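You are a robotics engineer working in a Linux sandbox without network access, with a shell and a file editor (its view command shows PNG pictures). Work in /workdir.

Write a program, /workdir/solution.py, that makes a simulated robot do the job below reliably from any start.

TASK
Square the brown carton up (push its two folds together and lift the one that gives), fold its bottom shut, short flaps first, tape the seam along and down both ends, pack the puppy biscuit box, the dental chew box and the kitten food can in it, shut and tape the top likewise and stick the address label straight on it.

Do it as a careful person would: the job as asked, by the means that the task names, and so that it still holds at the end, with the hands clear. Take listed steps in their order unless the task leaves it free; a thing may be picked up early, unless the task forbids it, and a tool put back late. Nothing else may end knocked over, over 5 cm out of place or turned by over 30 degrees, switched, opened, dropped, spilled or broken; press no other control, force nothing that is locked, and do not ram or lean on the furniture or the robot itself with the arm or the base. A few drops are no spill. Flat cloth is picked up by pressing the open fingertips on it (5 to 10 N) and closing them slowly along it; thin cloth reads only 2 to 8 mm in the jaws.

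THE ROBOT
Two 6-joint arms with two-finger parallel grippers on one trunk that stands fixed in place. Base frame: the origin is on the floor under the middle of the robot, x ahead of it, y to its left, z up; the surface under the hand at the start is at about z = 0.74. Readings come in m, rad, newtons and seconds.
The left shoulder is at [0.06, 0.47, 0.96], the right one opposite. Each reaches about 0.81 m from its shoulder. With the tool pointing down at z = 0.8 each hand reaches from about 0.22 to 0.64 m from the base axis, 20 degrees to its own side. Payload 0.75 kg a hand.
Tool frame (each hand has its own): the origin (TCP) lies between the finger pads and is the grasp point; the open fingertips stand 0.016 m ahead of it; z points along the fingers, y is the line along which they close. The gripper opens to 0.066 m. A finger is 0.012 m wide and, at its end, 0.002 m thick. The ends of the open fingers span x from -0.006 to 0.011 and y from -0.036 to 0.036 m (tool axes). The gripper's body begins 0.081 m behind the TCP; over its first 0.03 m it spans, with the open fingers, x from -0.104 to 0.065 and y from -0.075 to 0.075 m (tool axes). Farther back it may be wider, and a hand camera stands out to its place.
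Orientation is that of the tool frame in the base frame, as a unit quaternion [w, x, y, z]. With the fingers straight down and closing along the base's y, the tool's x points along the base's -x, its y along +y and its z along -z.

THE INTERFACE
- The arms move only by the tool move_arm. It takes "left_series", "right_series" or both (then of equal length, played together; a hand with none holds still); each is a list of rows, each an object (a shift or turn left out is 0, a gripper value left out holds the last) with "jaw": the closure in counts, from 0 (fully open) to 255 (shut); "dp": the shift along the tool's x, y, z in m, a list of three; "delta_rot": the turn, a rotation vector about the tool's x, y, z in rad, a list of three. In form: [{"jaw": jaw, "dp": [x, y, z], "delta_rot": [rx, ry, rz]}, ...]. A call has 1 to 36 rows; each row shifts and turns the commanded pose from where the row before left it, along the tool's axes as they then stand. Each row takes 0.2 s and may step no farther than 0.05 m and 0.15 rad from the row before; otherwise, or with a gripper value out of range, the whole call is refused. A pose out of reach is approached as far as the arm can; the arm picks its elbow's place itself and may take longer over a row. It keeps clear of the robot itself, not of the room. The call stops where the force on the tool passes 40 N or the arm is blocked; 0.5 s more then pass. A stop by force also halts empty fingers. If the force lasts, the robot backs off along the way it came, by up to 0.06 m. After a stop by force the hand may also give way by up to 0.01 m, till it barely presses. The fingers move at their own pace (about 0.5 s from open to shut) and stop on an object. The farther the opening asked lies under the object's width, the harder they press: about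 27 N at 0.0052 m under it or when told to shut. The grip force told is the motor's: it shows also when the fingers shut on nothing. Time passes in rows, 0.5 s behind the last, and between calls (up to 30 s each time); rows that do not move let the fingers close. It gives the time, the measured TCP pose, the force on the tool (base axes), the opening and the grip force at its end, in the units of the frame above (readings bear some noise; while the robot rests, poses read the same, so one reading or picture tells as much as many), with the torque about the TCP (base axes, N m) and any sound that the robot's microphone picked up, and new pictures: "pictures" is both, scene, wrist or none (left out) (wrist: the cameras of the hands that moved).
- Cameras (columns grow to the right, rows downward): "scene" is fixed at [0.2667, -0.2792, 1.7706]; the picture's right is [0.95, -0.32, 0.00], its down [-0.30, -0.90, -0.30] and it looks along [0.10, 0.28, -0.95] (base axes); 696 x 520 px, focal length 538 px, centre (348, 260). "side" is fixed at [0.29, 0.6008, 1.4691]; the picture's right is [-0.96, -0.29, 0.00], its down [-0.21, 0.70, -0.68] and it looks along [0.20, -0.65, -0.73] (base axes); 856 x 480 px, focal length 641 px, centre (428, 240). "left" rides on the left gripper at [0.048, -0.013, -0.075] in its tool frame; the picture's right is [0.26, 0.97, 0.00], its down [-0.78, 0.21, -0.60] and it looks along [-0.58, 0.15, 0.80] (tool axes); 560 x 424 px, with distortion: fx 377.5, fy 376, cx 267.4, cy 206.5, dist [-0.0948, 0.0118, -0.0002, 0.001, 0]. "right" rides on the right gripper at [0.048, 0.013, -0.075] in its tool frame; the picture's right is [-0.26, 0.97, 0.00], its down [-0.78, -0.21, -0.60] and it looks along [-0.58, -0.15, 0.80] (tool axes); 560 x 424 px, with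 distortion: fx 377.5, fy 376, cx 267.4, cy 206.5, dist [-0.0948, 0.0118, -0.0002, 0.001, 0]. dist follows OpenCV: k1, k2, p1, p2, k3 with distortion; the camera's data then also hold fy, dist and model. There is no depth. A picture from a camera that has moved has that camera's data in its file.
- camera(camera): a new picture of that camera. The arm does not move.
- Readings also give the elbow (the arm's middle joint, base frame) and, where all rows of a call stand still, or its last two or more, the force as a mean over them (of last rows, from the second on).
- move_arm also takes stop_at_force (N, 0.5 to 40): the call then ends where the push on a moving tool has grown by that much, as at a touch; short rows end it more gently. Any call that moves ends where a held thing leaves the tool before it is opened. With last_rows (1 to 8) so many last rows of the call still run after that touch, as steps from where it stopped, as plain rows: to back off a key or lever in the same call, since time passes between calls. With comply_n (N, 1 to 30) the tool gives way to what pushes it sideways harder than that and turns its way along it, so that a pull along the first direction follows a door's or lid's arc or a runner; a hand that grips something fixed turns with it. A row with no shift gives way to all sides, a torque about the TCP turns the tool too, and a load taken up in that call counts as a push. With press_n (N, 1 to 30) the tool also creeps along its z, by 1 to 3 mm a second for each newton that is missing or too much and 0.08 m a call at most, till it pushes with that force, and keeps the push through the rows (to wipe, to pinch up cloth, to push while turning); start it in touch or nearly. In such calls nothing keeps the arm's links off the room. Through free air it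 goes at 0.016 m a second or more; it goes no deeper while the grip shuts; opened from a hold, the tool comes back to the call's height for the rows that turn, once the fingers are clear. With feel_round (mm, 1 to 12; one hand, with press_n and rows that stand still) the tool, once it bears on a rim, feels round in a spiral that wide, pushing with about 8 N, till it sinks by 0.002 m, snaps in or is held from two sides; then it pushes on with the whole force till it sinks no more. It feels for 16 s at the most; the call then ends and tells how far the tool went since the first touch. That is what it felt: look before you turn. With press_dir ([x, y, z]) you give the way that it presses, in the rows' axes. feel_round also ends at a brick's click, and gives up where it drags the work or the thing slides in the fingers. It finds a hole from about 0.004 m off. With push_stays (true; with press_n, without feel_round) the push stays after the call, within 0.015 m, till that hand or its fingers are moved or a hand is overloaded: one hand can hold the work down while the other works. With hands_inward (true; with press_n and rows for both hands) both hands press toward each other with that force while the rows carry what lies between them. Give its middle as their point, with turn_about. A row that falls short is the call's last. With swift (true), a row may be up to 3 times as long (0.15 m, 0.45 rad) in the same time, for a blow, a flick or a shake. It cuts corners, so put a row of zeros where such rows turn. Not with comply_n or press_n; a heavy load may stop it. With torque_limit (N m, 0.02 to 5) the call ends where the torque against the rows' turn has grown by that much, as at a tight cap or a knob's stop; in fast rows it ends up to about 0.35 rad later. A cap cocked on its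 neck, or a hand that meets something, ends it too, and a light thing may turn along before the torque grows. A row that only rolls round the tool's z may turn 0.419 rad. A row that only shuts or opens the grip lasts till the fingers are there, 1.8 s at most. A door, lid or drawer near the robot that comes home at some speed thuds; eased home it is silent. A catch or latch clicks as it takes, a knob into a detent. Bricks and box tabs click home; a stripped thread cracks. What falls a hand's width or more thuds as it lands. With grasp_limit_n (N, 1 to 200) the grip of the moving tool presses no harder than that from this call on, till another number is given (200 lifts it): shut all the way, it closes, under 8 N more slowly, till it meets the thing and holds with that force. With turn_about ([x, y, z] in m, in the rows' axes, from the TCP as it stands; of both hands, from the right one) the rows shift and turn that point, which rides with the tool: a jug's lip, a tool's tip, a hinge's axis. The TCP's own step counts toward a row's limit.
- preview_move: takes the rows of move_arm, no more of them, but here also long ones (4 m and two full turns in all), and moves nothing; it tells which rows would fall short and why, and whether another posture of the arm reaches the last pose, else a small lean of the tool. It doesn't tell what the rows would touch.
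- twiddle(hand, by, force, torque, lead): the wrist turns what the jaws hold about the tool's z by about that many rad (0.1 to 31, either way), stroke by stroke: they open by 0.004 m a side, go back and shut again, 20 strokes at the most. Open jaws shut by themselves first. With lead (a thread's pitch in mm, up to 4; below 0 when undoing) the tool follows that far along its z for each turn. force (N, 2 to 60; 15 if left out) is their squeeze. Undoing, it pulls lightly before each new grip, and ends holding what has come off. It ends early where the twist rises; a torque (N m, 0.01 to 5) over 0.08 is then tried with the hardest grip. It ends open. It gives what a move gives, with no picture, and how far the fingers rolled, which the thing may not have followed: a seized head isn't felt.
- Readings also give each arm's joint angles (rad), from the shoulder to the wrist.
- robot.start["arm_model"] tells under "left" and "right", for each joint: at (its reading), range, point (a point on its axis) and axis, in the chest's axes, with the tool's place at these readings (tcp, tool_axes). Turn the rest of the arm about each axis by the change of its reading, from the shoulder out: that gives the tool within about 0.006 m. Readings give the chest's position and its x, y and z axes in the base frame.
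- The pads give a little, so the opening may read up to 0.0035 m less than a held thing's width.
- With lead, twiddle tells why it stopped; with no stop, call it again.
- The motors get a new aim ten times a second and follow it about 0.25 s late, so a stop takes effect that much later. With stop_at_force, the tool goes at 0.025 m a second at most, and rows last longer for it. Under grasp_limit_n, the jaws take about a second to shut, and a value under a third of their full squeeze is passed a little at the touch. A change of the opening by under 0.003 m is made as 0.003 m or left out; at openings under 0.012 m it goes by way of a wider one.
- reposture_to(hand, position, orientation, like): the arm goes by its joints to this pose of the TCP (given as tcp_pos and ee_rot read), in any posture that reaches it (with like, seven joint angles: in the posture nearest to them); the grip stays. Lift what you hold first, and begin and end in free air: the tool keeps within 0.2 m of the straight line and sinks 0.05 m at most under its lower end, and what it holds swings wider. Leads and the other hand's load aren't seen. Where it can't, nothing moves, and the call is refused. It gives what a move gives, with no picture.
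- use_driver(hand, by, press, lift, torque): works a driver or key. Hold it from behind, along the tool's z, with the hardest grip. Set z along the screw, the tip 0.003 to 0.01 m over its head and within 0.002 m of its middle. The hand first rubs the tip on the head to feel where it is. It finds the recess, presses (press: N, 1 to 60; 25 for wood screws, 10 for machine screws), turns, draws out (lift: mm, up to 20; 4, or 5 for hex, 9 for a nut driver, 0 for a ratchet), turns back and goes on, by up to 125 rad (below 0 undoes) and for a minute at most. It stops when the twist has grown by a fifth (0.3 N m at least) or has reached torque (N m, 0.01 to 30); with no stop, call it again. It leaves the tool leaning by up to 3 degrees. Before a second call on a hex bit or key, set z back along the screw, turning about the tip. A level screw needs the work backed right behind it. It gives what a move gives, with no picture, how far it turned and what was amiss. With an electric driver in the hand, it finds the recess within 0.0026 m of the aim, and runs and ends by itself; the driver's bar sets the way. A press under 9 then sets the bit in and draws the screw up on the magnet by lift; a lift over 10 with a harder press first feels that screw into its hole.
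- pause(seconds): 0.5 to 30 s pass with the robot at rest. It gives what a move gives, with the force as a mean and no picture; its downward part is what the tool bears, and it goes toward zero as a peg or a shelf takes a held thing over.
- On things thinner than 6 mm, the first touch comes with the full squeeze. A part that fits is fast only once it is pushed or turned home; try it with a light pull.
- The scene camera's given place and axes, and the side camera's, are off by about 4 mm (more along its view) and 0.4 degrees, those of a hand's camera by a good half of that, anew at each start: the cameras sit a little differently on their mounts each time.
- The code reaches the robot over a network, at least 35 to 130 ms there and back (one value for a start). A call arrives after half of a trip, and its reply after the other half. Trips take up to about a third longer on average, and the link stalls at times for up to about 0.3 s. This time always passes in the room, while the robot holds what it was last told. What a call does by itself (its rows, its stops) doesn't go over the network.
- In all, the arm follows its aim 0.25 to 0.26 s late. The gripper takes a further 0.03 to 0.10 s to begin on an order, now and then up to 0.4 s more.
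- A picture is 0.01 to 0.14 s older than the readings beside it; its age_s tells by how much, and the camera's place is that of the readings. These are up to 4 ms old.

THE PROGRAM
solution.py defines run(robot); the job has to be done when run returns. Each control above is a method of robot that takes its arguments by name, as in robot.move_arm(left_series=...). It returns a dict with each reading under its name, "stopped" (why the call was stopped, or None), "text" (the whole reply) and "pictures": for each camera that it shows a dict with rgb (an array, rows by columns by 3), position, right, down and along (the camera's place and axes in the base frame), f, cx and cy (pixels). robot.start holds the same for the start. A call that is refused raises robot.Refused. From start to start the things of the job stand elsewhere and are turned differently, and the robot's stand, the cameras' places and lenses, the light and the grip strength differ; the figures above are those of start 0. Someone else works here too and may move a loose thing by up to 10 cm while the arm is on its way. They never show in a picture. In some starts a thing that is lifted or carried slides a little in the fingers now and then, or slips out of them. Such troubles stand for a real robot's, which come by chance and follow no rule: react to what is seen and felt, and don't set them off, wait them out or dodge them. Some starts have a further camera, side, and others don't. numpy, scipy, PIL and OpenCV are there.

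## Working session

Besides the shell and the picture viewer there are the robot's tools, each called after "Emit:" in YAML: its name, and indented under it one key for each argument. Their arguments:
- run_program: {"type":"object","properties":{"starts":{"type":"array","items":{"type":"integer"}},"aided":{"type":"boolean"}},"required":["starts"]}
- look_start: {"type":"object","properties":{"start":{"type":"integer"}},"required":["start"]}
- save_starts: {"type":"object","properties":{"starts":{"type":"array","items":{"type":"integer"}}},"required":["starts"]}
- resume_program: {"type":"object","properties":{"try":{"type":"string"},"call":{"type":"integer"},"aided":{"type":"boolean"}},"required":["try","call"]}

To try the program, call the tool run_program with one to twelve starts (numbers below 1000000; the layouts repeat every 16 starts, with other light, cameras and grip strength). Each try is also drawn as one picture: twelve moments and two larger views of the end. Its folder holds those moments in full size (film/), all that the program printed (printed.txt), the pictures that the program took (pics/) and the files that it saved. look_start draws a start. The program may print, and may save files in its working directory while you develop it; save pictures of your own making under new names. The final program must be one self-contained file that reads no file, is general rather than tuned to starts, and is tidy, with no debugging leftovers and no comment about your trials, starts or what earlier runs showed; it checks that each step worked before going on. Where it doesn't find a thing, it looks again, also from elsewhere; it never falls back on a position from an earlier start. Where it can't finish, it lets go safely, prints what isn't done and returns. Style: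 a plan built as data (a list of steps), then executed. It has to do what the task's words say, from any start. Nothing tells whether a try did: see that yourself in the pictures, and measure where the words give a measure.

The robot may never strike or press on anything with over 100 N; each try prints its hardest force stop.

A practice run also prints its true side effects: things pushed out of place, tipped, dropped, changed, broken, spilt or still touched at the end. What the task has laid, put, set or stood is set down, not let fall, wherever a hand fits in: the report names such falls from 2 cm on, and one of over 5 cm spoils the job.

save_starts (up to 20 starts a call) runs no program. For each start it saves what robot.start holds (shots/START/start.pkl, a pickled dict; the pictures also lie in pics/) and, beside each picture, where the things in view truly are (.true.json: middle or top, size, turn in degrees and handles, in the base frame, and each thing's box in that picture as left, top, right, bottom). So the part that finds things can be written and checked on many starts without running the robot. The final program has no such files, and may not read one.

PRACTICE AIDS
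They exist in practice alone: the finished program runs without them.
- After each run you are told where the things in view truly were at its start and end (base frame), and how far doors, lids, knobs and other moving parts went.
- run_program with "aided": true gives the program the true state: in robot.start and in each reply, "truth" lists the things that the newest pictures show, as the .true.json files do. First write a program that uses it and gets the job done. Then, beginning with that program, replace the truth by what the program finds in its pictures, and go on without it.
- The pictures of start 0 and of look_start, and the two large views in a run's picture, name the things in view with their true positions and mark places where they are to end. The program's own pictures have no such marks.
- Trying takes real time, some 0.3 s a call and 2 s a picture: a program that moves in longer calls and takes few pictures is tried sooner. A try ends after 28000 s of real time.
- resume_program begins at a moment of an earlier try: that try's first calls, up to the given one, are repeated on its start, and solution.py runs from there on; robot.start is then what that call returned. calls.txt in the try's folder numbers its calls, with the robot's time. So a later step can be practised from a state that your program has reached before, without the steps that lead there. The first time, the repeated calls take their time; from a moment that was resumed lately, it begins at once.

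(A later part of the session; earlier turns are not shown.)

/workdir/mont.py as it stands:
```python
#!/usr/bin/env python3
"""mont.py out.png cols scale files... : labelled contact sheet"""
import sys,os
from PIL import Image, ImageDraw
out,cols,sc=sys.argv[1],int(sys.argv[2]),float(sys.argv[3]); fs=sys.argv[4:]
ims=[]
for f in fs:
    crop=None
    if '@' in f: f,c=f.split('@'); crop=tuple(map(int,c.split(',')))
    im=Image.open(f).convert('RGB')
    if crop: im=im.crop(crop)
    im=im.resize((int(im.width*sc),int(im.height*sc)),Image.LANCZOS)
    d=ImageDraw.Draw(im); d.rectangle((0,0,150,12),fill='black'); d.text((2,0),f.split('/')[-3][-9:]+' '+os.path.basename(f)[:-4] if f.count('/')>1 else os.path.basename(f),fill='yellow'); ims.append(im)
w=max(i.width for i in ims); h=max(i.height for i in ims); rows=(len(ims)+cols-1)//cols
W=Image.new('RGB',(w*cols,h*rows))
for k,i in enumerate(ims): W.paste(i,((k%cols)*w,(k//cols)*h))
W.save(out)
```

```bash
cd /workdir; cat src/d_things.py
```

```text
# ---------------------------------------------------------------- the things and how they are found

LONG, WIDE, HIGH, FLAP, BOARD = 0.24, 0.17, 0.101, 0.086, 0.004
SHORT_HINGE, LONG_HINGE = 0.047, 0.051
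TAPE_WIDTH, TAPE_TAIL = 0.048, 0.055
ROLLER, ROLLER_RADIUS = vec(0.238, -0.031, 0.029), 0.0125
LABEL_LENGTH, LABEL_WIDTH, FEEDER_HEIGHT = 0.114, 0.076, 0.075
CHANCE = 0.2
CORNERS = np.array(list(itertools.product((-1, 1), repeat=3)) * 2)
OCTAGONS = np.array([(math.cos(a), math.sin(a), z) for a in np.arange(8) * math.pi / 4 for z in (-1, 1)])


class Thing:
    """A rigid thing that stands at the state x, y, yaw. It looks the same after each period of yaw."""

    def __init__(self, name, parts, period, sure=0.45, mass=0.1, centre=(0, 0, 0.02)):
        self.name, self.own, self.period, self.sure, self.mass, self.centre = name, parts, period, sure, mass, centre
        self.state, self.lift, self.spread = None, 0.0, vec(0.008, 0.008, 0.1 if period else 0)

    def shape(self, state):
        return placed(shifted(spot(*state[:3]), self.lift * Z), self.own)

    def variants(self, state):
        """Other states worth a try, too far off to be reached by small changes."""
        return []

    @property
    def parts(self):
        return [] if self.state is None else self.shape(self.state)

    @property
    def frame(self):
        return spot(*self.state[:3])

    def move_to(self, T):
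        self.state[:3] = T[0, 3], T[1, 3], math.atan2(T[1, 0], T[0, 0])


class Good(Thing):
    """A box or a can that is to be packed at the slot (x, y) of the carton."""

    def __init__(self, name, size, colour, slot):
        (x, y, z), self.size, self.slot = vec(*size) / 2, vec(*size), slot
        if x == y:
            super().__init__(name, [drum(0, 0, x, (0, 1.3 * z), colour), drum(0, 0, x, (1.3 * z, 2 * z))], 0, 0.6)
        else:
            super().__init__(name, [block((-x, x), (-y, y), (0, 2 * z), colour)], math.pi)


class Carton(Thing):
    """The state is x, y, yaw, the angle between its walls and the angles of the upper flaps.

    Walls and flaps are counted round from the +x end, so the even ones are the short ones.
    """

    def __init__(self):
        super().__init__("brown carton", None, 2 * math.pi)
        self.stance, self.loose, self.taped = "lying", (), False
        self.spread = vec(0.008, 0.008, 0.06, 0, 0, 0, 0, 0)

    @property
    def middle(self):
        """The height of the middle of the walls while it stands."""
        return LONG_HINGE + (FLAP if self.stance == "on flaps" else BOARD / 2)

    @property
    def top(self):
        """The height of its shut top."""
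        return self.middle + LONG_HINGE + BOARD / 2

    def body(self, state):
        if self.stance != "lying":
            return shifted(spot(*state[:3]), self.middle * Z)
        return spot(*state[:3]) @ pose(R=rx(math.pi / 2)) @ pose(WIDE / 2 * rz(state[3])[:, 0] + BOARD * Y)

    def shape(self, state):
        a, b = LONG / 2 * X, WIDE / 2 * rz(state[3])[:, 0]
        lower, parts = math.pi / 2 if self.stance == "on bottom" else 0, []
        for k, (centre, along) in enumerate(((a, b), (b, -a), (-a, -b), (-b, a))):
            half = np.linalg.norm(along)
            wall = pose(centre, rz(math.atan2(along[1], along[0]))) @ pose(-BOARD / 2 * Y)
            parts.append(Part(wall, vec(half, BOARD / 2, HIGH / 2), "card", False))
            for up, angle in ((1, state[4 + k]), (-1, lower)):
                hinge = wall @ pose(up * (LONG_HINGE if k % 2 else SHORT_HINGE) * Z, rx(-up * angle))
                parts.append(Part(hinge @ pose(up * FLAP / 2 * Z), vec(half - 0.003, BOARD / 2, FLAP / 2), "card", False))
        return placed(self.body(state), parts)

    def expect(self, flaps=None, skew=None, loose=()):
        """Tell the angles (degrees) that it should have now, and for some of them the others that they may have."""
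        if flaps is not None:
            self.state[4:] = rad(flaps)
        if skew is not None:
            self.state[3] = rad(skew)
        self.loose, self.spread[3:] = loose, 0
        for k, _ in loose:
            self.spread[k] = 0.06 if k == 3 else 0.12

    def at(self, x, y, yaw):
        """The same carton at another place."""
        other = copy.deepcopy(self)
        other.state[:3] = x, y, yaw
        return other

    def variants(self, state):
        return [[np.where(np.arange(8) == k, rad(angle), state) for angle in angles] for k, angles in self.loose
                if angles]


def gun():
    return Thing("tape gun", placed(pose(0.029 * Z), [
        block((-0.055, 0.072), (-0.011, 0.011), (-0.014, 0.014), "red"),
        drum(0.132, 0.030, 0.054, (-0.024, 0.024), "orange"), drum(0.132, 0.030, 0.037, (-0.024, 0.026), "red"),
        drum(ROLLER[0], ROLLER[1], ROLLER_RADIUS, (-0.025, 0.025), "dark")]),
        2 * math.pi, mass=0.45, centre=(0.12, 0.02, 0.029))


def label():
    x, y = LABEL_LENGTH / 2, LABEL_WIDTH / 2
    return Thing("address label", [block((-x, x), (-y, y), (FEEDER_HEIGHT, FEEDER_HEIGHT + 0.0005), "white"),
                                   block((-0.033, 0.085), (-0.06, 0.06), (0, FEEDER_HEIGHT), "dark")], 2 * math.pi, 0.3)


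def outline(solid, eye):
    """Points along the parts' edges: the part's number, and the point and the edge's direction in its frame."""
    step, found = np.clip(solid.half.max() / 12, 0.004, 0.009), []
    for k, half in enumerate(solid.half):
        edges = []
        if solid.round[k]:
            angles = np.linspace(0, 2 * math.pi, math.ceil(2 * math.pi * half[0] / step), endpoint=False)
            ring = np.column_stack([np.cos(angles), np.sin(angles), 0 * angles])
            edges += [((ring + up * Z) * half, np.cross(Z, ring)) for up in (-1, 1)]
            x, y, _ = apply(inv(solid.T[k]), eye)
            flank = math.acos(min(1, half[0] / math.hypot(x, y)))
            lines = [(2, rz(math.atan2(y, x) + side * flank)[:, 0]) for side in (-1, 1)]
        else:
            lines = [(axis, np.roll(vec(0, u, v), axis)) for axis in range(3) for u in (-1, 1) for v in (-1, 1)]
        for axis, corner in lines:
            count, way = int(2 * half[axis] / step), np.eye(3)[axis]
            marks = (2 * np.arange(count)[:, None] + 1) / max(count, 1) - 1
            edges.append(((corner + marks * way) * half, np.tile(way, (count, 1))))
        points, ways = (np.vstack(column) for column in zip(*edges))
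        found.append((np.full(len(points), k), points, ways))
    return (np.concatenate(column) for column in zip(*found))


def evidence(view, solids, others, reach):
    """For each edge point of solids[0] in sight: how much the picture looks like that edge at each pixel across it,
    and by how many pixels the edge moves across in the further solids."""
    solid, eye = solids[0], view.T[:3, 3]
    part, local, way = outline(solid, eye)
    points = np.einsum("nij,nj->ni", solid.T[part, :3, :3], local) + solid.T[part, :3, 3]
    px, far = view.project(points), np.linalg.norm(points - eye, axis=1)
    along = view.project(points + 0.001 * np.einsum("nij,nj->ni", solid.T[part, :3, :3], way)) - px
    keep = (sample(view.clear, px[None])[0] > 0) & ((points - eye) @ view.T[:3, 2] > 0.02)
    keep &= np.linalg.norm(along, axis=1) * far > 0.0003 * view.f[0]
    for blocker in [solid] + others:
        keep[keep] = blocker.entries(eye, unit(points[keep] - eye)).min(0) > far[keep] - 0.0006
    if keep.sum() < 4:
        return None
    part, local, px, along = part[keep], local[keep], px[keep], unit(along[keep])
    across = along @ np.array([[0, 1], [-1, 0]])
    moves = [((view.project(np.einsum("nij,nj->ni", s.T[part, :3, :3], local) + s.T[part, :3, 3]) - px) * across).sum(1)
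             for s in solids]
    line = px[:, None] + np.arange(-reach - 3, reach + 4)[:, None] * across[:, None]
    tone = np.log(sum(sample(view.rgb, line + shift * along[:, None]).astype(np.float32) for shift in (-1.5, 0, 1.5)) + 60)
    step = np.linalg.norm(tone[:, 4:-2] - tone[:, 2:-4], axis=2) + 1e-6
    peak = maximum_filter1d(step, 5)
    value = step ** 2 / (peak ** 2 + 0.1 ** 2)
    shown = {colour: view.shows(colour, line) for colour in set(solid.colour)}
    for side, window in ((-1, slice(0, -6)), (1, slice(6, None))):
        entries = solid.entries(eye, view.rays(px + 3 * side * across) @ view.T[:3, :3].T)
        beside = np.where(np.isfinite(entries.min(0)), solid.colour[entries.argmin(0)], "")
        for colour, shows in shown.items():
            inside, outside = beside == colour, (beside == "") & (solid.colour[part] == colour) & (colour != "any")
            value[inside] *= 0.2 + 0.8 * shows[inside, window]
            value[outside] *= 1 - 0.6 * shows[outside, window]
    clear = sample(view.clear, line) > 0
    value[~(clear[:, :-6] & clear[:, 6:])] = CHANCE
    return value, np.array(moves).T[:, 1:]


def agreement(shape, state, views, others):
    """By how much the pictures show a shape's edges better than chance, summed, and how well on average."""
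    found = [evidence(view, [Solid(shape(state))], others, 2) for view in views]
    values = np.concatenate([value.max(1) for value, _ in filter(None, found)] + [np.zeros(10)])
    return (values - 1.5 * CHANCE).sum(), values.mean()


def fit(shape, start, spread, views, others, levels=((1, 2.5), (0.4, 1.3), (0.15, 0.8))):
    """The state near the start at which the shape's edges lie best on those of the pictures."""
    state, free, random = start.copy(), np.flatnonzero(spread), np.random.default_rng(0)
    for width, blur in levels:
        solids = [Solid(shape(state + 0.02 * change)) for change in np.vstack([0 * spread, np.diag(spread)[free]])]
        reach = round(4 + 36 * width)
        found = list(filter(None, (evidence(view, solids, others, reach) for view in views)))
        if not found:
            break
        value, moves = (np.vstack(column) for column in zip(*found))
        value = gaussian_filter1d(value, blur, mode="nearest") * math.sqrt(blur) - CHANCE
        rows = np.tile(np.arange(len(value), dtype=np.float32), (120, 1))
        moves, best, gone = (moves / 0.02).astype(np.float32), np.zeros(len(free)), (state - start)[free] / spread[free]
        for size in width * np.geomspace(1.5, 0.08, 6 + 2 * len(free)):
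            tries = best + size * random.normal(size=(120, len(free))) * (random.random((120, len(free))) < 0.5)
            tries[0] = best
            score = cv2.remap(value, tries.astype(np.float32) @ moves.T + reach, rows, cv2.INTER_LINEAR).sum(1)
            best = tries[np.argmax(score - 0.5 * ((tries + gone) ** 2).sum(1))]
        state[free] += best * spread[free]
    return state


def showing(views, colour, points):
    """For each row of a table of points, the share of them that the pictures show in a colour."""
    shown, seen = np.zeros((2, len(points)))
    for view in views:
        px = view.project(points)
        clear = sample(view.clear, px) * ((points - view.T[:3, 3]) @ view.T[:3, 2] > 0.02)
        shown, seen = shown + (view.shows(colour, px) * clear).sum(1), seen + clear.sum(1)
    return shown / (seen + points.shape[1])


def coloured(parts):
    return [part for part in parts if part.colour not in ("any", "dark")]


def silhouetting(thing, views):
    """A function that tells for a state how much more the thing's silhouettes hold of its colours than of others."""
    colour = "+".join(sorted({part.colour for part in coloured(thing.shape(np.zeros(8)))}))
    tints = []
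    for view in views:
        px = np.stack(np.meshgrid(*[np.arange(0, size, 4) for size in view.clear.shape[::-1]]), -1)
        tint = view.shows(colour.replace("+white", ""), px) - 0.5
        if "+white" in colour:
            tint = 2 * np.maximum(tint, 0) + 0.3 * view.shows(colour, px) - 0.3
        tints.append(tint * sample(view.clear, px))

    def held(state):
        solid, total = Solid([part for part in thing.shape(state) if part.colour != "dark"]), 0
        corners = np.where(solid.round[:, None, None], OCTAGONS, CORNERS) * solid.half[:, None]
        corners = corners @ solid.T[:, :3, :3].transpose(0, 2, 1) + solid.T[:, None, :3, 3]
        for view, tint in zip(views, tints):
            mask, middle = np.zeros(tint.shape, np.uint8), corners.mean((0, 1)) - view.T[:3, 3]
            if middle @ view.T[:3, 2] > 0.03:
                for hull, own in zip((view.project(corners) / 4).round().astype(np.int32), solid.colour):
                    cv2.fillConvexPoly(mask, cv2.convexHull(hull), int(own != "any"))
                total += tint[mask > 0].sum() * np.linalg.norm(middle) / view.f[0]
        return total

    return held


def climb(score, state, spread, steps):
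    """A better state by random steps that get smaller. Returns its score and the state."""
    random, best = np.random.default_rng(0), score(state)
    for size in np.geomspace(1, 0.2, steps):
        other = state + size * spread * random.normal(size=len(state)) * (random.random(len(state)) < 0.6)
        best, state = max((best, state), (score(other), other), key=lambda pair: pair[0])
    return best, state


def likely_states(thing, state, views, reach, turn):
    """A few states within a reach and a turn of a state, at which the pictures show the thing's colours."""
    parts = coloured(placed(inv(spot(*state[:3])), thing.shape(state)))
    points = np.random.default_rng(0).permutation(skin(parts, 0.02))[:24]
    colour = "+".join(sorted({part.colour for part in parts})).replace("+white", "")
    places = np.array(list(itertools.product(*(np.arange(c - r, c + r, 0.012) for c, r in zip(state, reach)), [TABLE])))
    span = min(2 * turn, thing.period)
    yaws = state[2] + span * np.linspace(-0.5, 0.5, math.ceil(span / 0.4) + 1)
    scores = np.array([showing(views, colour, places[:, None] + points @ rz(yaw).T) for yaw in yaws])
    states = [state, *itertools.chain(*thing.variants(state))]
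    for _ in range(12):
        k, n = np.unravel_index(scores.argmax(), scores.shape)
        states.append(np.concatenate([places[n, :2], [yaws[k]], state[3:]]))
        scores[max(k - 1, 0):k + 2, np.linalg.norm(places - places[n], axis=1) < 0.045] = -1
    score, spread = silhouetting(thing, views), thing.spread * np.where(np.arange(len(state)) == 3, 5, 2.5)
    for steps, keep in ((30, 6), (100, 4)):
        found, states = sorted((climb(score, state, spread, steps) for state in states), key=lambda pair: -pair[0]), []
        for _, state in found:
            if len(states) < keep and all((np.abs(state - other) > 1.5 * spread).any() for other in states):
                states.append(state)
    return states


def best_views(views, parts, count=5):
    """The pictures that show the most of some parts."""
    points = skin(parts, 0.03)

    def shown(view):
        depth = (points - view.T[:3, 3]) @ view.T[:3, 2]
        return (sample(view.clear, view.project(points)[None])[0] * (depth > 0.02) / np.maximum(depth, 0.3)).sum()

    return sorted(views, key=shown, reverse=True)[:count]


def refine(thing, state, views, others):
    """The thing's best state near a state, how strongly the pictures speak for it and how well it fits."""
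    views = best_views(views, thing.shape(state))
    if thing.variants(state):
        state = fit(thing.shape, state, thing.spread, views, others, ((1, 2.5), (0.3, 1.0)))
        for k in range(len(thing.variants(state))):
            state = max([state] + thing.variants(state)[k], key=lambda s: agreement(thing.shape, s, views, others))
    state = fit(thing.shape, state, thing.spread, views, others)
    return (state, *agreement(thing.shape, state, views, others))


def locate(thing, views, others, near=None, reach=(0.12, 0.12), turn=0.6):
    """Find a thing where it is believed to be, or else round there or round near. Returns whether it was found."""
    others = [Solid(others)] if others else []
    found = [] if near is not None else [refine(thing, thing.state, views, others)]
    if not found or found[0][2] < thing.sure + 0.12:
        states = likely_states(thing, thing.state if near is None else near, views, reach, turn)
        found += [refine(thing, state, views, others) for state in states]
    state, _, quality = max(found, key=lambda result: result[1])
    if quality >= thing.sure:
        thing.state = state
    return quality >= thing.sure


def table_edge(views):
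    """How far ahead the table's grey top begins, behind its wooden rim."""
    xs = np.arange(0.17, 0.34, 0.003)
    lines = np.array([[(x, y, TABLE) for y in np.linspace(-0.45, 0.3, 60)] for x in xs])
    return xs[np.argmax(showing(views, "grey", lines + 0.006 * X) * showing(views, "card", lines - 0.005 * X))]
```

```bash
cd /workdir; cat src/c_eyes.py; cat build.py; cat dev/hooks.py; cat dev/x3.py; ls dev; cat show.sh last.sh
```

```text
# ---------------------------------------------------------------- the cameras

# Bounds of log(red / green), log(green / blue) and log(brightness), each against the picture's greys.
COLOURS = {"card": ((0.10, 0.60), (0.17, 1.20), (-1.8, 9)), "orange": ((0.28, 1.20), (0.33, 9), (-1.5, 9)),
           "red": ((0.62, 9), (-0.3, 0.45), (-2, 9)), "green": ((-9, -0.22), (-9, 9), (-2, 9)),
           "purple": ((-0.1, 9), (-9, -0.18), (-2, 9)), "white": ((-0.13, 0.13), (-0.15, 0.17), (0.2, 9)),
           "grey": ((-0.10, 0.10), (-0.12, 0.14), (-0.6, 0.3)), "dark": ((-0.2, 0.12), (-0.3, 0.15), (-9, -0.3)),
           "any": ((-9, 9), (-9, 9), (-9, 9))}


class View:
    """A picture with its camera: T is the camera's pose (right, down, along) in the base frame."""

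    def __init__(self, camera, data):
        self.camera, self.rgb = camera, np.ascontiguousarray(data["rgb"], np.uint8)
        u, _, vt = np.linalg.svd(np.column_stack([data["right"], data["down"], data["along"]]))
        self.T = self.read_pose = pose(data["position"], u @ vt)
        self.f, self.c = vec(data["f"], data.get("fy", data["f"])), vec(data["cx"], data["cy"])
        self.dist = np.asarray(data.get("dist", np.zeros(5)), float)
        self.clear = np.ones(self.rgb.shape[:2], np.uint8)
        self.joints, self.lag, self.maps = None, None, {}

    def project(self, pts):
        q = (pts - self.T[:3, 3]) @ self.T[:3, :3]
        n = q[..., :2] / np.maximum(q[..., 2:], 1e-3)
        r2 = np.minimum(n[..., :1] ** 2 + n[..., 1:] ** 2, 2.0)
        return n * (1 + self.dist[0] * r2 + self.dist[1] * r2 * r2) * self.f + self.c

    def rays(self, px):
        """Unit rays through pixels, in the camera's axes."""
        n = bent = (px - self.c) / self.f
        for _ in range(6):
            r2 = (n * n).sum(-1, keepdims=True)
            n = bent / (1 + self.dist[0] * r2 + self.dist[1] * r2 * r2)
        return unit(np.concatenate([n, np.ones_like(n[..., :1])], -1))

    def hide(self, pts, rim):
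        """Mark where a convex piece of the robot blocks the picture, with a rim of some pixels."""
        pts = pts[(pts - self.T[:3, 3]) @ self.T[:3, 2] > 0.01]
        if len(pts) > 2:
            hull = cv2.convexHull(self.project(pts).astype(np.int32))
            cv2.fillConvexPoly(self.clear, hull, 0)
            cv2.polylines(self.clear, [hull], True, 0, 2 * rim)

    def shows(self, colour, px):
        """How well a table of pixels shows a colour, or one of several joined by +, from 0 to 1."""
        if colour not in self.maps:
            r, g, b = np.log(cv2.blur(self.rgb, (3, 3)) + np.float32(8)).transpose(2, 0, 1)
            tones = np.stack([r - g, g - b, np.maximum(r, g)])
            some = tones[:, ::4, ::4][:, (self.clear[::4, ::4] > 0) & (g[::4, ::4] > math.log(70))]
            some = some[:, (np.abs(some[0]) < 0.12) & (np.abs(some[1] - 0.04) < 0.15)]
            tones -= (np.median(some, axis=1) if some.shape[1] > 200 else vec(0, 0.04, 5))[:, None, None]
            inside = [np.minimum.reduce([np.minimum(tone - low, high - tone) for tone, (low, high) in
                                         zip(tones, COLOURS[name])]) for name in colour.split("+")]
            self.maps[colour] = (255 * np.clip(0.5 + np.max(inside, axis=0) / 0.08, 0, 1)).astype(np.uint8)
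        return sample(self.maps[colour], px) / np.float32(255)


def sample(image, px):
    """An image's values at a table of pixels; 0 outside it."""
    return cv2.remap(image, np.ascontiguousarray(px, np.float32), None, cv2.INTER_LINEAR)


class Eyes:
    """The cameras, and how they and the arms' joints truly stand against their readings."""

    def __init__(self, robot):
        self.robot = robot
        start = {camera: View(camera, data) for camera, data in robot.link.start["pictures"].items()}
        self.fixed = [camera for camera in start if camera not in HANDS]
        self.mount = {hand: inv(robot.arm[hand].read_pose) @ start[hand].T for hand in HANDS}
        self.trim = {camera: np.eye(4) for camera in start}

    def shoot(self, camera):
        view = View(camera, self.robot.link.camera(camera=camera)["pictures"][camera])
        if camera in HANDS:
            arm = self.robot.arm[camera]
            view.joints, view.lag = arm.joints, arm.weight_lag(arm.joints)
        view.T = self.place(view)
        for hand, arm in self.robot.arm.items():
            if hand != camera:
                for part in arm_parts(hand, arm.true_joints, arm.width):
                    view.hide(skin([part], 0.05), 5)
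            elif arm.width > OPEN - 0.003:
                for finger in np.split(fingers(arm.width), 2):
                    view.hide(apply(arm.pose, np.vstack([finger, finger + 0.004 * X])), 12)
            else:
                view.clear[round(view.project(apply(arm.pose, TIP * Z))[1]) - 12:] = 0
        return view

    def place(self, view):
        """Where the camera truly was for a picture."""
        T = view.read_pose @ self.trim[view.camera]
        if view.camera not in HANDS:
            return T
        error = self.robot.arm[view.camera].error(view.lag)
        return forward(view.camera, view.joints + error)[0] @ inv(forward(view.camera, view.joints)[0]) @ T

    def poses(self, hand, eye, target):
        """Tool poses, one for each roll, that show the target in the part of the picture above the fingers."""
        ahead = aim(target - eye, x=vec(0.01, -1, 0.02))
        return [pose(eye, ahead @ rz(roll) @ rx(rad(-11))) @ inv(self.mount[hand])
                for roll in rad(np.arange(0, 360, 15))]

    def calibrate(self, views):
        """Adjust the cameras' mounts and the joints so that the pictures agree. Returns the points that they show."""
        track, seen_in, rays = tracks(views)
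        spread = np.concatenate([np.repeat([0.002, 0.004] if camera in HANDS else [0.005, 0.007], 3)
                                 for camera in self.trim] + [np.repeat([0.04, 0.6, 0.006], 6)] * 2)

        def misses(p, weight):
            for camera, twist in zip(self.trim, p.reshape(-1, 6)):
                self.trim[camera] = pose(twist[:3], rot(twist[3:]))
            for arm, values in zip(self.robot.arm.values(), p[-36:].reshape(2, 3, 6)):
                arm.zero, arm.flex, arm.play = values
            T = np.array([self.place(view) for view in views])[seen_in]
            way, eye = np.einsum("nij,nj->ni", T[:, :3, :3], rays), T[:, :3, 3]
            across = (np.eye(3) - way[:, :, None] * way[:, None, :]) * weight[:, None, None]
            firsts = np.flatnonzero(np.diff(track, prepend=-1))
            points = np.linalg.solve(np.add.reduceat(across, firsts) + 1e-9 * np.eye(3),
                                     np.add.reduceat(across @ eye[..., None], firsts))[..., 0]
            local = np.einsum("nji,nj->ni", T[:, :3, :3], points[track] - eye)
            return 400 * np.cross(unit(local), rays)[:, :2], points, np.linalg.norm(local, axis=1)

        p, weight = np.zeros(len(spread)), np.ones(len(track))
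        for scale in (30, 20, 12, 8, 5, 3, 2, 1.5, 1, 1):
            miss, _, depth = misses(p, weight)
            trust = 1 / (1 + (miss ** 2).sum(1) / scale ** 2)
            weight = (trust / np.maximum(depth, 0.1)) ** 2
            r = np.array([np.append(misses(q, weight)[0] * trust[:, None] * 2 / scale, q / spread)
                          for q in np.vstack([p, p + 1e-5 * np.eye(len(p))])])
            J = (r[1:] - r[0]) / 1e-5
            p = p - np.linalg.solve(J @ J.T, J @ r[0])
        miss, points, _ = misses(p, weight)
        agreed = np.linalg.norm(miss, axis=1) < 1.5
        if agreed.sum() < 400:
            raise Failure("the pictures do not agree well enough to calibrate the arms")
        for view in views:
            view.T = self.place(view)
        for arm in self.robot.arm.values():
            arm.stay()
        return points[np.bincount(track, agreed) >= 3]


def tracks(views):
    """Features that several views show: for each sighting the feature's number, the view's number and the ray."""
    sift, features = cv2.SIFT_create(1200, contrastThreshold=0.02), []
    for view in views:
        marks, looks = sift.detectAndCompute(cv2.cvtColor(view.rgb, cv2.COLOR_RGB2GRAY), view.clear)
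        if len(marks) < 10:
            raise Failure("a camera shows nothing")
        features.append((view.rays(np.array([mark.pt for mark in marks])), np.sqrt(looks / looks.sum(1)[:, None])))
    parent = {}

    def root(sighting):
        while parent.setdefault(sighting, sighting) != sighting:
            sighting = parent[sighting]
        return sighting

    for (i, (rays_i, looks_i)), (j, (rays_j, looks_j)) in itertools.combinations(enumerate(features), 2):
        like = looks_i @ looks_j.T
        own, best = np.arange(len(like)), like.argmax(1)
        first, mutual = like[own, best], like.argmax(0)[best] == own
        like[own, best] = 0
        own = own[mutual & (1 - first < 0.64 * (1 - like.max(1)))]
        if len(own) < 12:
            continue
        flat = [rays[:, :2] / rays[:, 2:] for rays in (rays_i[own], rays_j[best[own]])]
        fitting = cv2.findEssentialMat(*flat, np.eye(3), cv2.RANSAC, 0.999, 1 / 400)[1]
        if fitting is not None and fitting.sum() >= 12:
            for k in own[fitting.ravel() > 0]:
                parent[root((i, k))] = root((j, best[k]))
    groups = {}
    for sighting in list(parent):
        groups.setdefault(root(sighting), []).append(sighting)
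    groups = [group for group in groups.values() if len({i for i, _ in group}) == len(group)]
    if len(groups) < 100:
        raise Failure("the pictures have too little in common to calibrate the arms")
    sightings = [(n, i, features[i][0][k]) for n, group in enumerate(groups) for i, k in group]
    return (np.array(column) for column in zip(*sightings))
#!/usr/bin/env python3
"""build.py [final] [last=k] [from=run:step] [keep] [extra.py]"""
import sys,glob,pickle,zlib,base64
A=sys.argv[1:]; s=''.join(open(f).read() for f in sorted(glob.glob('/workdir/src/*.py')))
if 'final' not in A:
    s+=open('/workdir/dev/hooks.py').read()
    for a in A:
        if a.startswith('last='): s+=f'LAST = {a[5:]}\n'
        if a in ('keep','split','snap'): s+=a.upper()+' = True\n'
        if a.startswith('from='):
            r,k=a[5:].split(':'); S=pickle.load(open(f'/workdir/runs/{r}/state.pkl','rb'))[int(k)]
            s+=f'FIRST, STATE0 = {k}, {base64.b64encode(zlib.compress(pickle.dumps(S)))!r}\n'; print('resume',r,'call',S['n'])
        if a.endswith('.py'): s+=open(a).read()
compile(s,'solution.py','exec'); open('/workdir/solution.py','w').write(s)


# ======== development hooks
import pickle, builtins, time, zlib, base64, traceback
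np.set_printoptions(suppress=True, precision=3, linewidth=220)
_log = open('log.txt', 'w')
def print(*a, **k):
    builtins.print(*a, file=_log, **k); _log.flush()
def mm(v): return str(np.round(1000 * np.asarray(v)).astype(int).tolist()).replace(' ', '')
def ints(v): return str(np.round(np.asarray(v)).astype(int).tolist()).replace(' ', '')
class Link:
    def __init__(s, robot, n=0): s._r = robot; s.start = robot.start; s.n = n; s.Refused = robot.Refused; s.last = robot.start; s.truth = {}; s.t = 0; s.seen = {}; s.sounds = []
    def __getattr__(s, name):
        f = getattr(s._r, name)
        def call(**k):
            r = f(**k); s.n += 1; s.t = r.get('time', s.t)
            if name != 'camera': s.truth = {}; s.last = r
            s.truth.update({t['name']: t for t in r.get('truth', [])})
            for n, t in s.truth.items():
                if 'centre' in t and not n.startswith('brown carton'):
                    c = vec(*t['centre'])
                    if n in s.seen and np.linalg.norm(c - s.seen[n]) > 0.012 and c[2] < 0.79 and s.seen[n][2] < 0.79: print(f'   MOVED [{s.n}] {n} {mm(s.seen[n])}->{mm(c)}')
                    s.seen[n] = c
            for l in r['text'].split('\n'):
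                if name != 'camera' and ':' in l and not any(w in l.split(':')[0] for w in ('time','tcp_pos','ee_rot','wrist_force','moment','width','finger_force','joint angles','elbow','chest','allow a turn','stops so far','mean force','truth')):
                    if l.startswith('heard'): s.sounds.append(l[7:40])
                    else: print('   TXT', s.n, l[:150])
            return r
        return call
def carton_truth(T):
    o = ''
    if 'brown carton' in T: c = T['brown carton']; o = f"C{mm(c['centre'])} y{c['yaw']:.0f} t{c['tilt']} "
    w = [t['now'] for n, t in sorted(T.items()) if n.startswith('brown carton') and n.endswith('wall') and 'now' in t and 'back' not in n]
    if w: o += f'wall={w[0]:.0f} '
    for n, t in sorted(T.items()):
        if n.startswith('brown carton') and n.endswith('flap') and abs(t['now']) > 2.5: o += ''.join(w[0] for w in n.split()[2:4]) + f"={t['now']:.0f} "
    return o
def versus(job, thing):
    T = job.robot.link.truth
    if thing.name == 'brown carton':
        P = np.array([p.T[:3, 3] for p in thing.parts]); d = []
        for n, t in T.items():
            if n == 'brown carton' or n.startswith('brown carton') and n.endswith('wall'): e = P[::3] - t['centre']; d.append(e[np.linalg.norm(e, axis=1).argmin()])
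        o = f'{mm(thing.state[:2])} {ints(deg(thing.state[2:]))}'
        if d: o += f' err{mm(np.mean(d, 0))}'
        if 'brown carton' in T: o += f" {wrap(deg(thing.state[2]) - T['brown carton']['yaw'], 90):.1f}"
        return o + ' | ' + carton_truth(T)
    t = T.get('red tape gun' if 'gun' in thing.name else thing.name); o = f'{mm(thing.state[:2])} {deg(thing.state[2]):.0f}'
    if t is None: return o
    c = t['handles'][0] if 'gun' in thing.name else t['centre']
    return o + f" err{mm(thing.state[:2] - c[:2])} {wrap(deg(thing.state[2]) - t['yaw'], 90):.1f} z{c[2]} t{t.get('tilt')}"
JOB = []
_refine, _locate, _weigh, _move, _find, _survey = refine, locate, Job.weigh, Robot.move, Job.find, Job.survey
QS = []
def refine(*a):
    r = _refine(*a); QS.append(r[1:]); return r
def locate(thing, views, *a, **k):
    QS.clear(); ok = _locate(thing, views, *a, **k); j = JOB[0]
    print(f"  see[{j.robot.link.n}] {thing.name[:12]} q{max(QS)[1]:.2f}/{len(QS)} " + (versus(j, thing) if ok else 'NOT FOUND ' + carton_truth(j.robot.link.truth)))
    if KEEP or not ok: pickle.dump(dict(views=[{k: x for k, x in v.__dict__.items() if k != 'maps'} for v in views], truth=j.robot.link.truth, name=thing.name, state=snapshot(j)), open(f'look{j.robot.link.n}.pkl', 'wb'))
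    return ok
def weigh(s, write, choices, *a, **k):
    c, v = _weigh(s, write, choices, *a, **k)
    print(f"  plan {getattr(write, 'func', write).__name__} {c:.1f}", ' '.join(f'{n}:{x}' for n, x in v.items() if x != choices[n][0])); return c, v
SPLIT = SNAP = False
def move(s, *legs, **k):
    if SPLIT and len(legs) > 1: return all([move(s, l, **k) for l in legs])
    try: return _move(s, *legs, **k)
    finally:
        if legs[0].get('speed') != 1:
            L = s.link; hs = [h for h in HANDS if s.arm[h].push.any() or any(h in l or h in l.get('jaws', ()) for l in legs)]
            g = L.truth.get('red tape gun')
            print(f"   .[{L.n}]", ' '.join(f"{h[0]}{mm(apply(s.arm[h].goal, s.arm[h].load.touch))} m{mm(s.arm[h].miss)} F{ints(L.last[h + '_wrist_force'])} w{1000 * s.arm[h].width:.0f}" for h in hs), carton_truth(L.truth), ','.join(L.sounds)); L.sounds.clear()
            if SNAP: L.camera(camera=JOB[0].eyes.fixed[-1])
Job.weigh, Robot.move = weigh, move
def snapshot(job):
    return dict(things=[{k: v for k, v in t.__dict__.items() if k != 'own'} for t in [job.carton, job.gun, job.label] + job.goods], names=[t.name for t in job.things], edge=job.edge,
                arms={h: {k: v for k, v in a.__dict__.items() if k != 'load'} for h, a in job.robot.arm.items()}, trim=job.eyes.trim, mount=job.eyes.mount, fixed=job.eyes.fixed, n=job.robot.link.n)
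def restore(job, S):
    for t, d in zip([job.carton, job.gun, job.label] + job.goods, S['things']): t.__dict__.update({k: v for k, v in d.items() if k not in ('slot', 'sure', 'mass', 'centre')})
    job.things = [t for t in job.things if t.name in S['names']]; job.edge = S['edge']; job.furnish()
    for h in HANDS: job.robot.arm[h].__dict__.update(S['arms'][h])
    job.eyes.trim, job.eyes.mount, job.eyes.fixed = S['trim'], S['mount'], S['fixed']
KEEP, FIRST, LAST, STATE0 = False, 0, 99, None
def run(robot):
    S = pickle.loads(zlib.decompress(base64.b64decode(STATE0))) if STATE0 else None
    link = Link(robot, S['n'] if S else 0)
    if S:
        pics = {c: dict(rgb=np.zeros((4, 4, 3)), right=X, down=Y, along=Z, position=Z, f=1, cx=1, cy=1) for c in HANDS}
        link.start = dict(robot.start, pictures=pics)
    job = Job(link); JOB.append(job); states = {}
    if S: restore(job, S)
    try:
        for k, step in enumerate(PLAN):
            if not FIRST <= k <= LAST: continue
            if k: states[k] = pickle.loads(pickle.dumps(snapshot(job))); pickle.dump(states, open('state.pkl', 'wb'))
            print(f'STEP {k} {step.what} [{link.n}] t={link.t}')
            if not carry_out(job, step): print('NOT DONE', step.what); break
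        else:
            states[min(LAST, len(PLAN) - 1) + 1] = snapshot(job); pickle.dump(states, open('state.pkl', 'wb')); print('ALL DONE')
    except Exception:
        print(traceback.format_exc()[-1500:])
    print(f'END [{link.n}] t={link.t}')


def trial(job):
    carton, gun = job.carton, job.gun
    bring(job, ASLANT, folding_long_flaps, holding_shut, functools.partial(taping, gun=gun, grip=gun_grip(*GUN_HANGS)))
def trial2(job):
    global SPLIT, SNAP
    SPLIT = SNAP = True
    job.perform(job.choose(folding_long_flaps, job.carton)()[:12])
PLAN[4:] = [Step('trial', trial, lambda job: True, 1), Step('trial', trial2, lambda job: True, 1)]
dry.py
g1.py
g2.py
hooks.py
lay.py
off.py
s1.py
t1.py
t2.py
t3.py
upto.py
x1.py
x2.py
x3.py
#!/bin/sh
# show.sh n cols scale [crop] : log and last n pictures of the last run
cd /workdir; d=$(./last.sh); cat $d/log.txt; rm -f v/m.png
[ "$1" -gt 0 ] && ./mont.py v/m.png $2 $3 $(ls $d/pics/*.png | grep -v /000_ | tail -$1 | sed "/side/s/\$/$4/") 2>/dev/null; true
#!/bin/sh
ls -d /workdir/runs/* | sort | tail -1
```

```bash
cd /workdir; ls; ls old exp 2>/dev/null | head -80; cut -c1-200 runs/097_start7/log.txt | tail -30
```

```text
__pycache__
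build.py
dev
exp
last.sh
mk.sh
mont.py
old
pics
runs
shots
show.sh
solution.py
src
start0
v
exp:
ba.py
ba0.py
camerr.py
e1.py
e10.py
e11.py
e12.py
e13.py
e14.py
e15.py
e16.py
e17.py
e18.py
e19.py
e2.py
e20.py
e21.py
e22.py
e23.py
e24.py
e25.py
e26.py
e27.py
e28.py
e29.py
e3.py
e30.py
e31.py
e32.py
e33.py
e34.py
e35.py
e36.py
e37.py
e38.py
e39.py
e4.py
e40.py
e41.py
e42.py
e43.py
e44.py
e45.py
e46.py
e47.py
e48.py
e49.py
e5.py
e50.py
e51.py
e52.py
e53.py
e54.py
e55.py
e56.py
e57.py
e58.py
e59.py
e6.py
e60.py
e61.py
e62.py
e63.py
e64.py
e7.py
e8.py
e9.py
fitf.py
fitg.py
fith.py
fitk.py
grip.py
off.py
plot.py
sfm.py
xlib.py
ylib.py

old:
STEP 4 trial [111] t=0
  plan write 0.6 x:0.38
  plan shifting 0.9 
   .[113] r[311,-163,976] m[-1,0,-2] F[0,0,1] w45 C[313,-160,876] y-88 t90 wall=88 lb=73 rb=73  
   .[114] r[343,-220,976] m[-1,0,-2] F[-2,-2,0] w2 C[341,-219,877] y-26 t90 wall=88 lb=73 rb=73  
   .[115] r[343,-220,976] m[-1,0,-2] F[-1,-1,-1] w45 C[341,-219,876] y-26 t90 wall=88 lb=73 rb=73  
   .[116] r[343,-220,1036] m[-2,-1,0] F[0,0,-1] w45 C[341,-219,876] y-26 t90 wall=88 lb=73 rb=73  
  see[121] brown carton q0.76/1 [380,-143] [-26,88,72,-1,71,0] err[-2,-1,1] 0.0 | C[341,-219,876] y-26 t90 wall=88 lb=73 rb=73 
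  plan write 0.4 left_swivel:15
STEP 5 trial [121] t=209.7
  plan folding_long_flaps 0.1 left_swivel:15
   .[123] l[394,-79,1034] m[-1,-1,-1] F[-1,-1,1] w0 C[341,-219,876] y-26 t90 wall=88 lb=73 rb=73  
   .[125] l[394,-79,1022] m[0,-1,7] F[2,-2,13] w0 C[341,-219,876] y-26 t90 wall=88 lb=73 rb=73  
   .[127] l[386,-97,1021] m[1,0,7] F[1,3,18] w0 C[344,-227,876] y-26 t90 wall=90 bb=8 bt=-4 lb=73 rb=73  
   .[129] l[378,-112,1016] m[2,2,10] F[-2,6,21] w0 C[337,-241,875] y-27 t90 wall=90 bb=8 bt=-14 ft=12 lb=73 rb=73  
   .[131] l[378,-112,1016] m[1,1,10] F[-2,8,21] w0 r[320,-142,970] m[-1,0,-1] F[1,0,2] w0 C[337,-241,875] y-27 t90 wall=90 bb=8 bt=-15 ft=13 lb=73 rb=73  
   .[133] l[378,-112,1016] m[1,1,9] F[0,6,20] w0 r[419,-190,970] m[-2,1,-1] F[-3,-2,0] w0 C[337,-242,875] y-27 t90 wall=90 bb=8 bt=-15 ft=13 lb=73 rb=73  
   .[135] l[378,-112,1016] m[0,-1,9] F[1,1,20] w0 r[419,-190,915] m[5,6,25] F[-4,-1,29] w0 C[334,-245,874] y-27 t91 wall=90 bb=8 bt=-18 fb=8 ft=14 lb=73 rb=80  
   .[137] l[378,-112,1016] m[-1,-2,9] F[2,3,20] w0 r[419,-190,970] m[-1,-1,1] F[-1,0,-2] w0 C[333,-243,876] y-27 t91 wall=90 bb=10 bt=-19 ft=8 lb=73 rb=78  
   .[139] l[378,-112,1016] m[-1,-2,9] F[1,3,20] w0 r[320,-142,970] m[-2,0,2] F[2,2,0] w0 C[333,-243,876] y-27 t91 wall=90 bb=10 bt=-19 ft=8 lb=73 rb=78  
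   .[141] l[378,-112,1016] m[-1,-2,7] F[1,6,21] w0 r[320,-142,915] m[2,7,20] F[-4,-4,28] w0 C[332,-244,876] y-27 t91 wall=90 bb=9 bt=-20 fb=13 ft=9 lb=83 rb=77  
   .[143] l[372,-125,1008] m[7,7,17] F[-6,18,19] w0 r[320,-142,915] m[3,7,20] F[-5,-5,26] w0 C[332,-245,876] y-27 t91 wall=89 bb=9 bt=-20 fb=14 ft=10 lb=83 rb=77  
ALL DONE
END [144] t=238.0
```

```bash
cd /workdir; grep -l -i "long" exp/e*.py | head -30; for i in 30 31 32 33 34 35 36 37 38 39 40 41 42 43 44 45 46 47 48 49 50; do echo "e$i: $(head -c 150 exp/e$i.py | tr '\n' ' ')"; done
```

```text
exp/e47.py
exp/e48.py
exp/e50.py
exp/e51.py
exp/e54.py
e30: def main(b):     RR=lambda t: aim([0,t,-1],y=Y); x=0.44     def C(t): return tip(vec(x,-0.316-0.17*math.cos(rad(t)),0.745+0.17*math.sin(rad(t))),RR(1)
e31: def main(b):     cal0(b)     for h in HANDS: b.anchor(h)     G=pose([0.382,-0.541,0.769],rz(rad(5))); u,v,w=G[:3,:3].T     p=rad(45); z=math.cos(p)*u-
e32: def main(b):     cal0(b)     for h in HANDS: b.anchor(h)     G=pose([0.382,-0.541,0.769],rz(rad(5))); u,v,w=G[:3,:3].T     t=rad(15); H=pose([0.056,0,
e33: def main(b):     u=unit([0,0.322,-0.946]); G=pose([0.532,-0.319,1.04],np.column_stack([u,X,np.cross(u,X)]))     H=inv(G)@b.right.pose; b.mem['H']=H; b
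e34: def main(b):     H=b.mem['H']     g=lambda x,z,l: gun_at([x,-0.30,z],rad(l),-X)@H     z=0.751+0.0125     b.go('press',right=g(0.49,z,10),push={'right'
e35: def main(b):     H=b.mem['H']     L=b.left.goal     b.go(left=[up(L,0,0,0.02),up(L,0,0.045,0.02),up(L,0,0.045,0)],push={'left':[0,0,0]},speed=0.015); 
e36: def main(b):     b.tell('start')     c=vec(0.471,-0.197,0.826)     RL=aim([0.25,-1,-0.75],x=[0,0,-1])     def Rr(a,p):  # a: turn about y, p: pitch ab
e37: def main(b):     L,R=b.left.goal,b.right.goal     def show():         T=b.truth(); print('     ',{n[13:]:T[n]['centre'] for n in T if 'wall' in n},b.l
e38: def main(b):     cal0(b)     for h in HANDS: b.anchor(h)     L=tip([0.45,-0.09,0.753],aim([0,-0.7,-1],x=[0,1,0]))     jgo(b,None,left=up(L,0,0,0.06),j
e39: def main(b):     def walls():         T=b.truth(); return [vec(*T['brown carton %s wall'%s]['centre']) for s in ('left','right')]     def test(tag,pl,
e40: def main(b):     def walls():         T=b.truth(); return [vec(*T['brown carton %s wall'%s]['centre']) for s in ('left','right')]     cl,cr=walls(); n
e41: def main(b):     f=flap(b,'right bottom flap'); print(f)     n=unit(np.cross(f['axis'],Z)); n=n*np.sign(n[1]); P=vec(*f['pivot'])     R=aim(-Z+n*0.47,
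e42: def main(b):     c,n=cframe(b); print(c,n); print({k:v for k,v in b.truth().items() if 'flap' in k and 'bottom' in k})     R={'left':lean(-70,42),'rig
e43: def main(b):     b.go('up',right=up(b.right.goal,0,-0.05,0.0),left=up(b.left.goal,0,0.1,0.17))     b.go('up',right=up(b.right.goal,0,-0.02,0.2))     j
e44: def main(b):     c,n=cframe(b); print(c,n)     def at(h,a,r=0.066,out=0.0):         s=1 if h=='left' else -1; P=c+s*n*0.122; P[2]=0.923         t=rad(
e45: def main(b):     c,n=cframe(b); print(c,n)     def at(h,a,r=0.066,out=0.0):         s=1 if h=='left' else -1; P=c+s*n*0.122; P[2]=0.923         t=rad(
e46: def main(b):     c,t=cframe(b); n=np.cross(Z,-t); print(c,n)     def at(h,a,r=0.066,out=0.0):         s=1 if h=='left' else -1; P=c+s*n*0.087; P[2]=0.
e47: def main(b):     c,t=cframe(b); n=np.cross(Z,-t); print(c,n,t)     def edge(h,a,pitch,out=0.0,along=0.0):         s=1 if h=='left' else -1; P=c+s*n*0.
e48: def main(b):     c,t=cframe(b); n=np.cross(Z,-t); print(c,n,t)     def edge(h,a,pitch,out=0.0,along=0.0,back=0.025):         s=1 if h=='left' else -1;
e49: def main(b):     b.go(left=up(b.left.goal,0,0.1,0))     place(b,-Y,vec(0.41,-0.12,0.876),rad(-19),1.012)     b.go(right=up(b.right.goal,0,-0.05,0.0),j
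e50: def main(b):     K=kframe(b); print(K)     def go(h,s,rows,tag,al=0):         for a,p,f,k in rows: b.go(**{h:edge(K,s,a,p,back=k,along=al)},push={h:ef
```

```bash
cd /workdir; cat exp/e48.py exp/e50.py exp/e51.py exp/e54.py; grep -n -A12 "def edge\|def ef" exp/ylib.py
```

```text
def main(b):
    c,t=cframe(b); n=np.cross(Z,-t); print(c,n,t)
    def edge(h,a,pitch,out=0.0,along=0.0,back=0.025):
        s=1 if h=='left' else -1; P=c+s*n*0.087+along*t; P[2]=0.927
        p=rad(pitch); R=aim(-Z*math.sin(p)-s*n*math.cos(p),x=-Z)
        a=rad(a); E=P+0.086*(Z*math.cos(a)-s*n*math.sin(a))+Z*(out+0.002*math.sin(a))
        return pose(E-R@vec(0.003+0.32*back,0,TIP-back),R)
    def F(h,f,pitch):
        s=1 if h=='left' else -1; k=rad(18-pitch); return {h:f*(-Z*math.cos(k)-s*n*math.sin(k))}
    L=edge('left',88,45,back=0); b.go('left back',left=shifted(L,n*0.025-t*0.05),speed=0.006)
    jgo(b,'',right=edge('right',0,4,out=0.04,along=0.05))
    b.go('on',right=edge('right',0,4,along=0.05),speed=0.006)
    for a,p,f,k in ((0,4,6,.025),(10,4,10,.025),(20,4,10,.025),(35,4,9,.025),(50,12,7,.02),(60,20,6,.01),(75,35,5,-0.005),(88,45,6,-0.02)): b.go(f'a{a}',right=edge('right',a,p,along=0.05,back=k),push=F('right',f,min(p,18)),speed=0.005)
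    b.cam('side'); b.wait(30)
    b.go(right=up(b.right.goal,0,-0.02,0.07),left=up(b.left.goal,0,0.02,0.07),push={'left':0*Z,'right':0*Z},speed=0.008)
    b.go(right=up(b.right.goal,0,-0.1,0.02),left=up(b.left.goal,-0.05,0.15,0.02)); b.wait(2); b.cam('side')
def main(b):
    K=kframe(b); print(K)
    def go(h,s,rows,tag,al=0):
        for a,p,f,k in rows: b.go(**{h:edge(K,s,a,p,back=k,along=al)},push={h:eforce(K,s,f,p)},speed=0.005)
        b.tell(tag,(h,))
    go('left',1,((50,15,0,.02),(25,15,0,.03)),'off'); b.go(left=edge(K,1,30,15,out=0.02,along=-0.07))
    K=kframe(b)
    go('left',1,((45,10,5,.025),(55,12,7,.02),(65,22,6,.015),(78,32,6,0.008),(90,40,7,0.0)),'shut',-0.07); b.wait(5)
    go('left',1,((78,32,2,0.008),(65,22,0,.015),(50,15,0,.02),(35,15,0,.02)),'off',-0.07); b.go(left=up(b.left.goal,0,0.1,0.03))
    K=kframe(b)
    jgo(b,right=edge(K,-1,0,4,out=0.04)); b.go(right=edge(K,-1,0,4),speed=0.006)
    go('right',-1,((0,4,6,.025),(12,4,12,.025),(24,4,11,.025),(35,4,10,.025)),'35'); 
    go('right',-1,((45,4,8,.02),(55,20,7,.012),(65,30,6,.005)),'65'); b.cam('side')
    go('right',-1,((78,38,6,-0.005),(90,45,7,-0.012)),'shut'); b.wait(5)
    go('right',-1,((78,35,2,0.0),(65,22,0,.005),(50,15,0,.01),(35,15,0,.01)),'off'); b.go('',right=up(b.right.goal,0,-0.1,0.03))
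    b.cam('side')
def main(b):
    K=kframe(b); print(K)
    def go(h,s,rows,tag,al=0):
        for a,p,f,k in rows: b.go(**{h:edge(K,s,a,p,back=k,along=al)},push={h:eforce(K,s,f,p)},speed=0.005)
        b.tell(tag,(h,))
    jgo(b,right=edge(K,-1,0,4,out=0.04)); print(b.right.q); b.go(right=edge(K,-1,0,4),speed=0.006)
    go('right',-1,((0,4,6,.025),(12,4,12,.025),(24,4,11,.025),(35,4,10,.025)),'35'); 
    go('right',-1,((45,4,8,.02),(55,20,7,.012),(65,30,6,.005)),'65'); b.cam('side')
    go('right',-1,((78,38,6,-0.005),(90,45,7,-0.012)),'shut'); b.wait(5)
    go('right',-1,((78,35,2,0.0),(65,22,0,.005),(50,15,0,.01),(35,15,0,.01)),'off'); b.go('',right=up(b.right.goal,0,-0.2,0.03))
    b.cam('side')
    g=getgun(b); print(b.right.pose)
def main(b):
    K=kframe(b); print(K); t=-K[:3,0]; R=K[:3,:3]
    u=unit([0,0.326,-0.945]); G=pose([0.529,-0.401,1.048],np.column_stack([u,X,np.cross(u,X)]))
    H=inv(G)@b.right.pose; b.mem['H']=H; b.mem['K']=K; b.right.touch=apply(inv(H),ROLLER); b.right.load=(0.45,apply(inv(H),[0.12,0.02,0]))
    g=lambda x,z,l: gun_at(apply(K,[x,0,z]),rad(l),t)@H
    def go(tag,x,z,l,f,speed=0.004):
        b.go(tag,right=g(x,z,l),push={'right':R@vec(*f)},speed=speed,turn=0.04); print('       ',gunt(b),b.reading['right_moment'])
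    b.go(right=g(0.175,0.14,-8),speed=0.012,turn=0.06); b.cam('side')
    go('touch',0.1365,0.14,-8,(0,0,0)); go('press',0.1365,0.14,-8,(-4,0,0)); b.cam('side')
    go('up',0.1365,0.186,-8,(-4,0,0)); b.cam('side')
    go('corner',0.133,0.198,-4,(-3,0,-3)); go('top',0.122,0.2015,0,(0,0,-8))
    go('along',0.06,0.2015,0,(0,0,-10)); b.cam('side')
    go('along',-0.04,0.2015,0,(0,0,-10)); b.cam('side','scene')
117:def edge(K,s,a,pitch,out=0.0,along=0.0,back=0.025,hz=0.187):
118-    p=rad(pitch); R=aim(-Z*math.sin(p)-s*Y*math.cos(p),x=-Z)
119-    a=rad(a); E=vec(along,s*0.087,hz)+0.086*(Z*math.cos(a)-s*Y*math.sin(a))+Z*(out+0.002*math.sin(a))
120-    return K@pose(E-R@vec(0.003+0.32*max(back,0),0,TIP-max(back,0))+s*Y*max(-back,0),R)
121:def eforce(K,s,f,pitch):
122-    k=rad(18-min(pitch,18)); return K[:3,:3]@(f*(-Z*math.cos(k)-s*Y*math.sin(k)))
123-def getgun(b):
124-    G=pose([0.382,-0.541,0.769],rz(rad(5)))
125-    t=rad(15); H=pose([0.056,0,-0.009],aim(vec(math.sin(t),0,-math.cos(t)),x=-X)); T=G@H
126-    jgo(b,None,right=up(T,0,0,0.2),jaws={'right':0.04}); b.go(right=up(T,0,0,0.05)); b.go(right=T,speed=0.012)
127-    b.go(jaws={'right':0},right=[T]*6)
128-    b.right.load=(0.2,apply(inv(H),[0.12,0.02,0])); b.go(right=up(T,0,0,0.01),speed=0.005)
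129-    b.right.load=(0.45,apply(inv(H),[0.12,0.02,0])); b.go(right=up(T,0,0,0.04),speed=0.005); b.wait(1)
130-    b.go('lift',right=up(T,0,0.02,0.16),speed=0.01); b.wait(1)
131-    b.go('turn',right=gun_at([0.5,-0.38,0.82],0,-X)@H,speed=0.012,turn=0.06); b.wait(1)
132-    b.cam('side'); g=gunt(b); print(g)
133-    return g
```

```bash
cd /workdir; grep -l "bb=" runs/0[4-8]*/log.txt 2>/dev/null | head; grep -l -i "bottom" runs/0[5-8]*/log.txt | head -30; ./mont.py v/m.png 3 0.9 runs/097_start7/pics/12[4-8]_side.png@250,60,750,440 runs/097_start7/pics/136_side.png@250,60,750,440 2>&1 | tail -1; ls runs/097_start7/pics | tail -14
```

```text
runs/054_start0/log.txt
runs/055_start0/log.txt
runs/056_start0/log.txt
FileNotFoundError: [Errno 2] No such file or directory: 'runs/097_start7/pics/12[4-8]_side.png'
163_side.json
163_side.png
165_side.json
165_side.png
167_side.json
167_side.png
169_side.json
169_side.png
172_side.json
172_side.png
174_side.json
174_side.png
176_side.json
176_side.png
```

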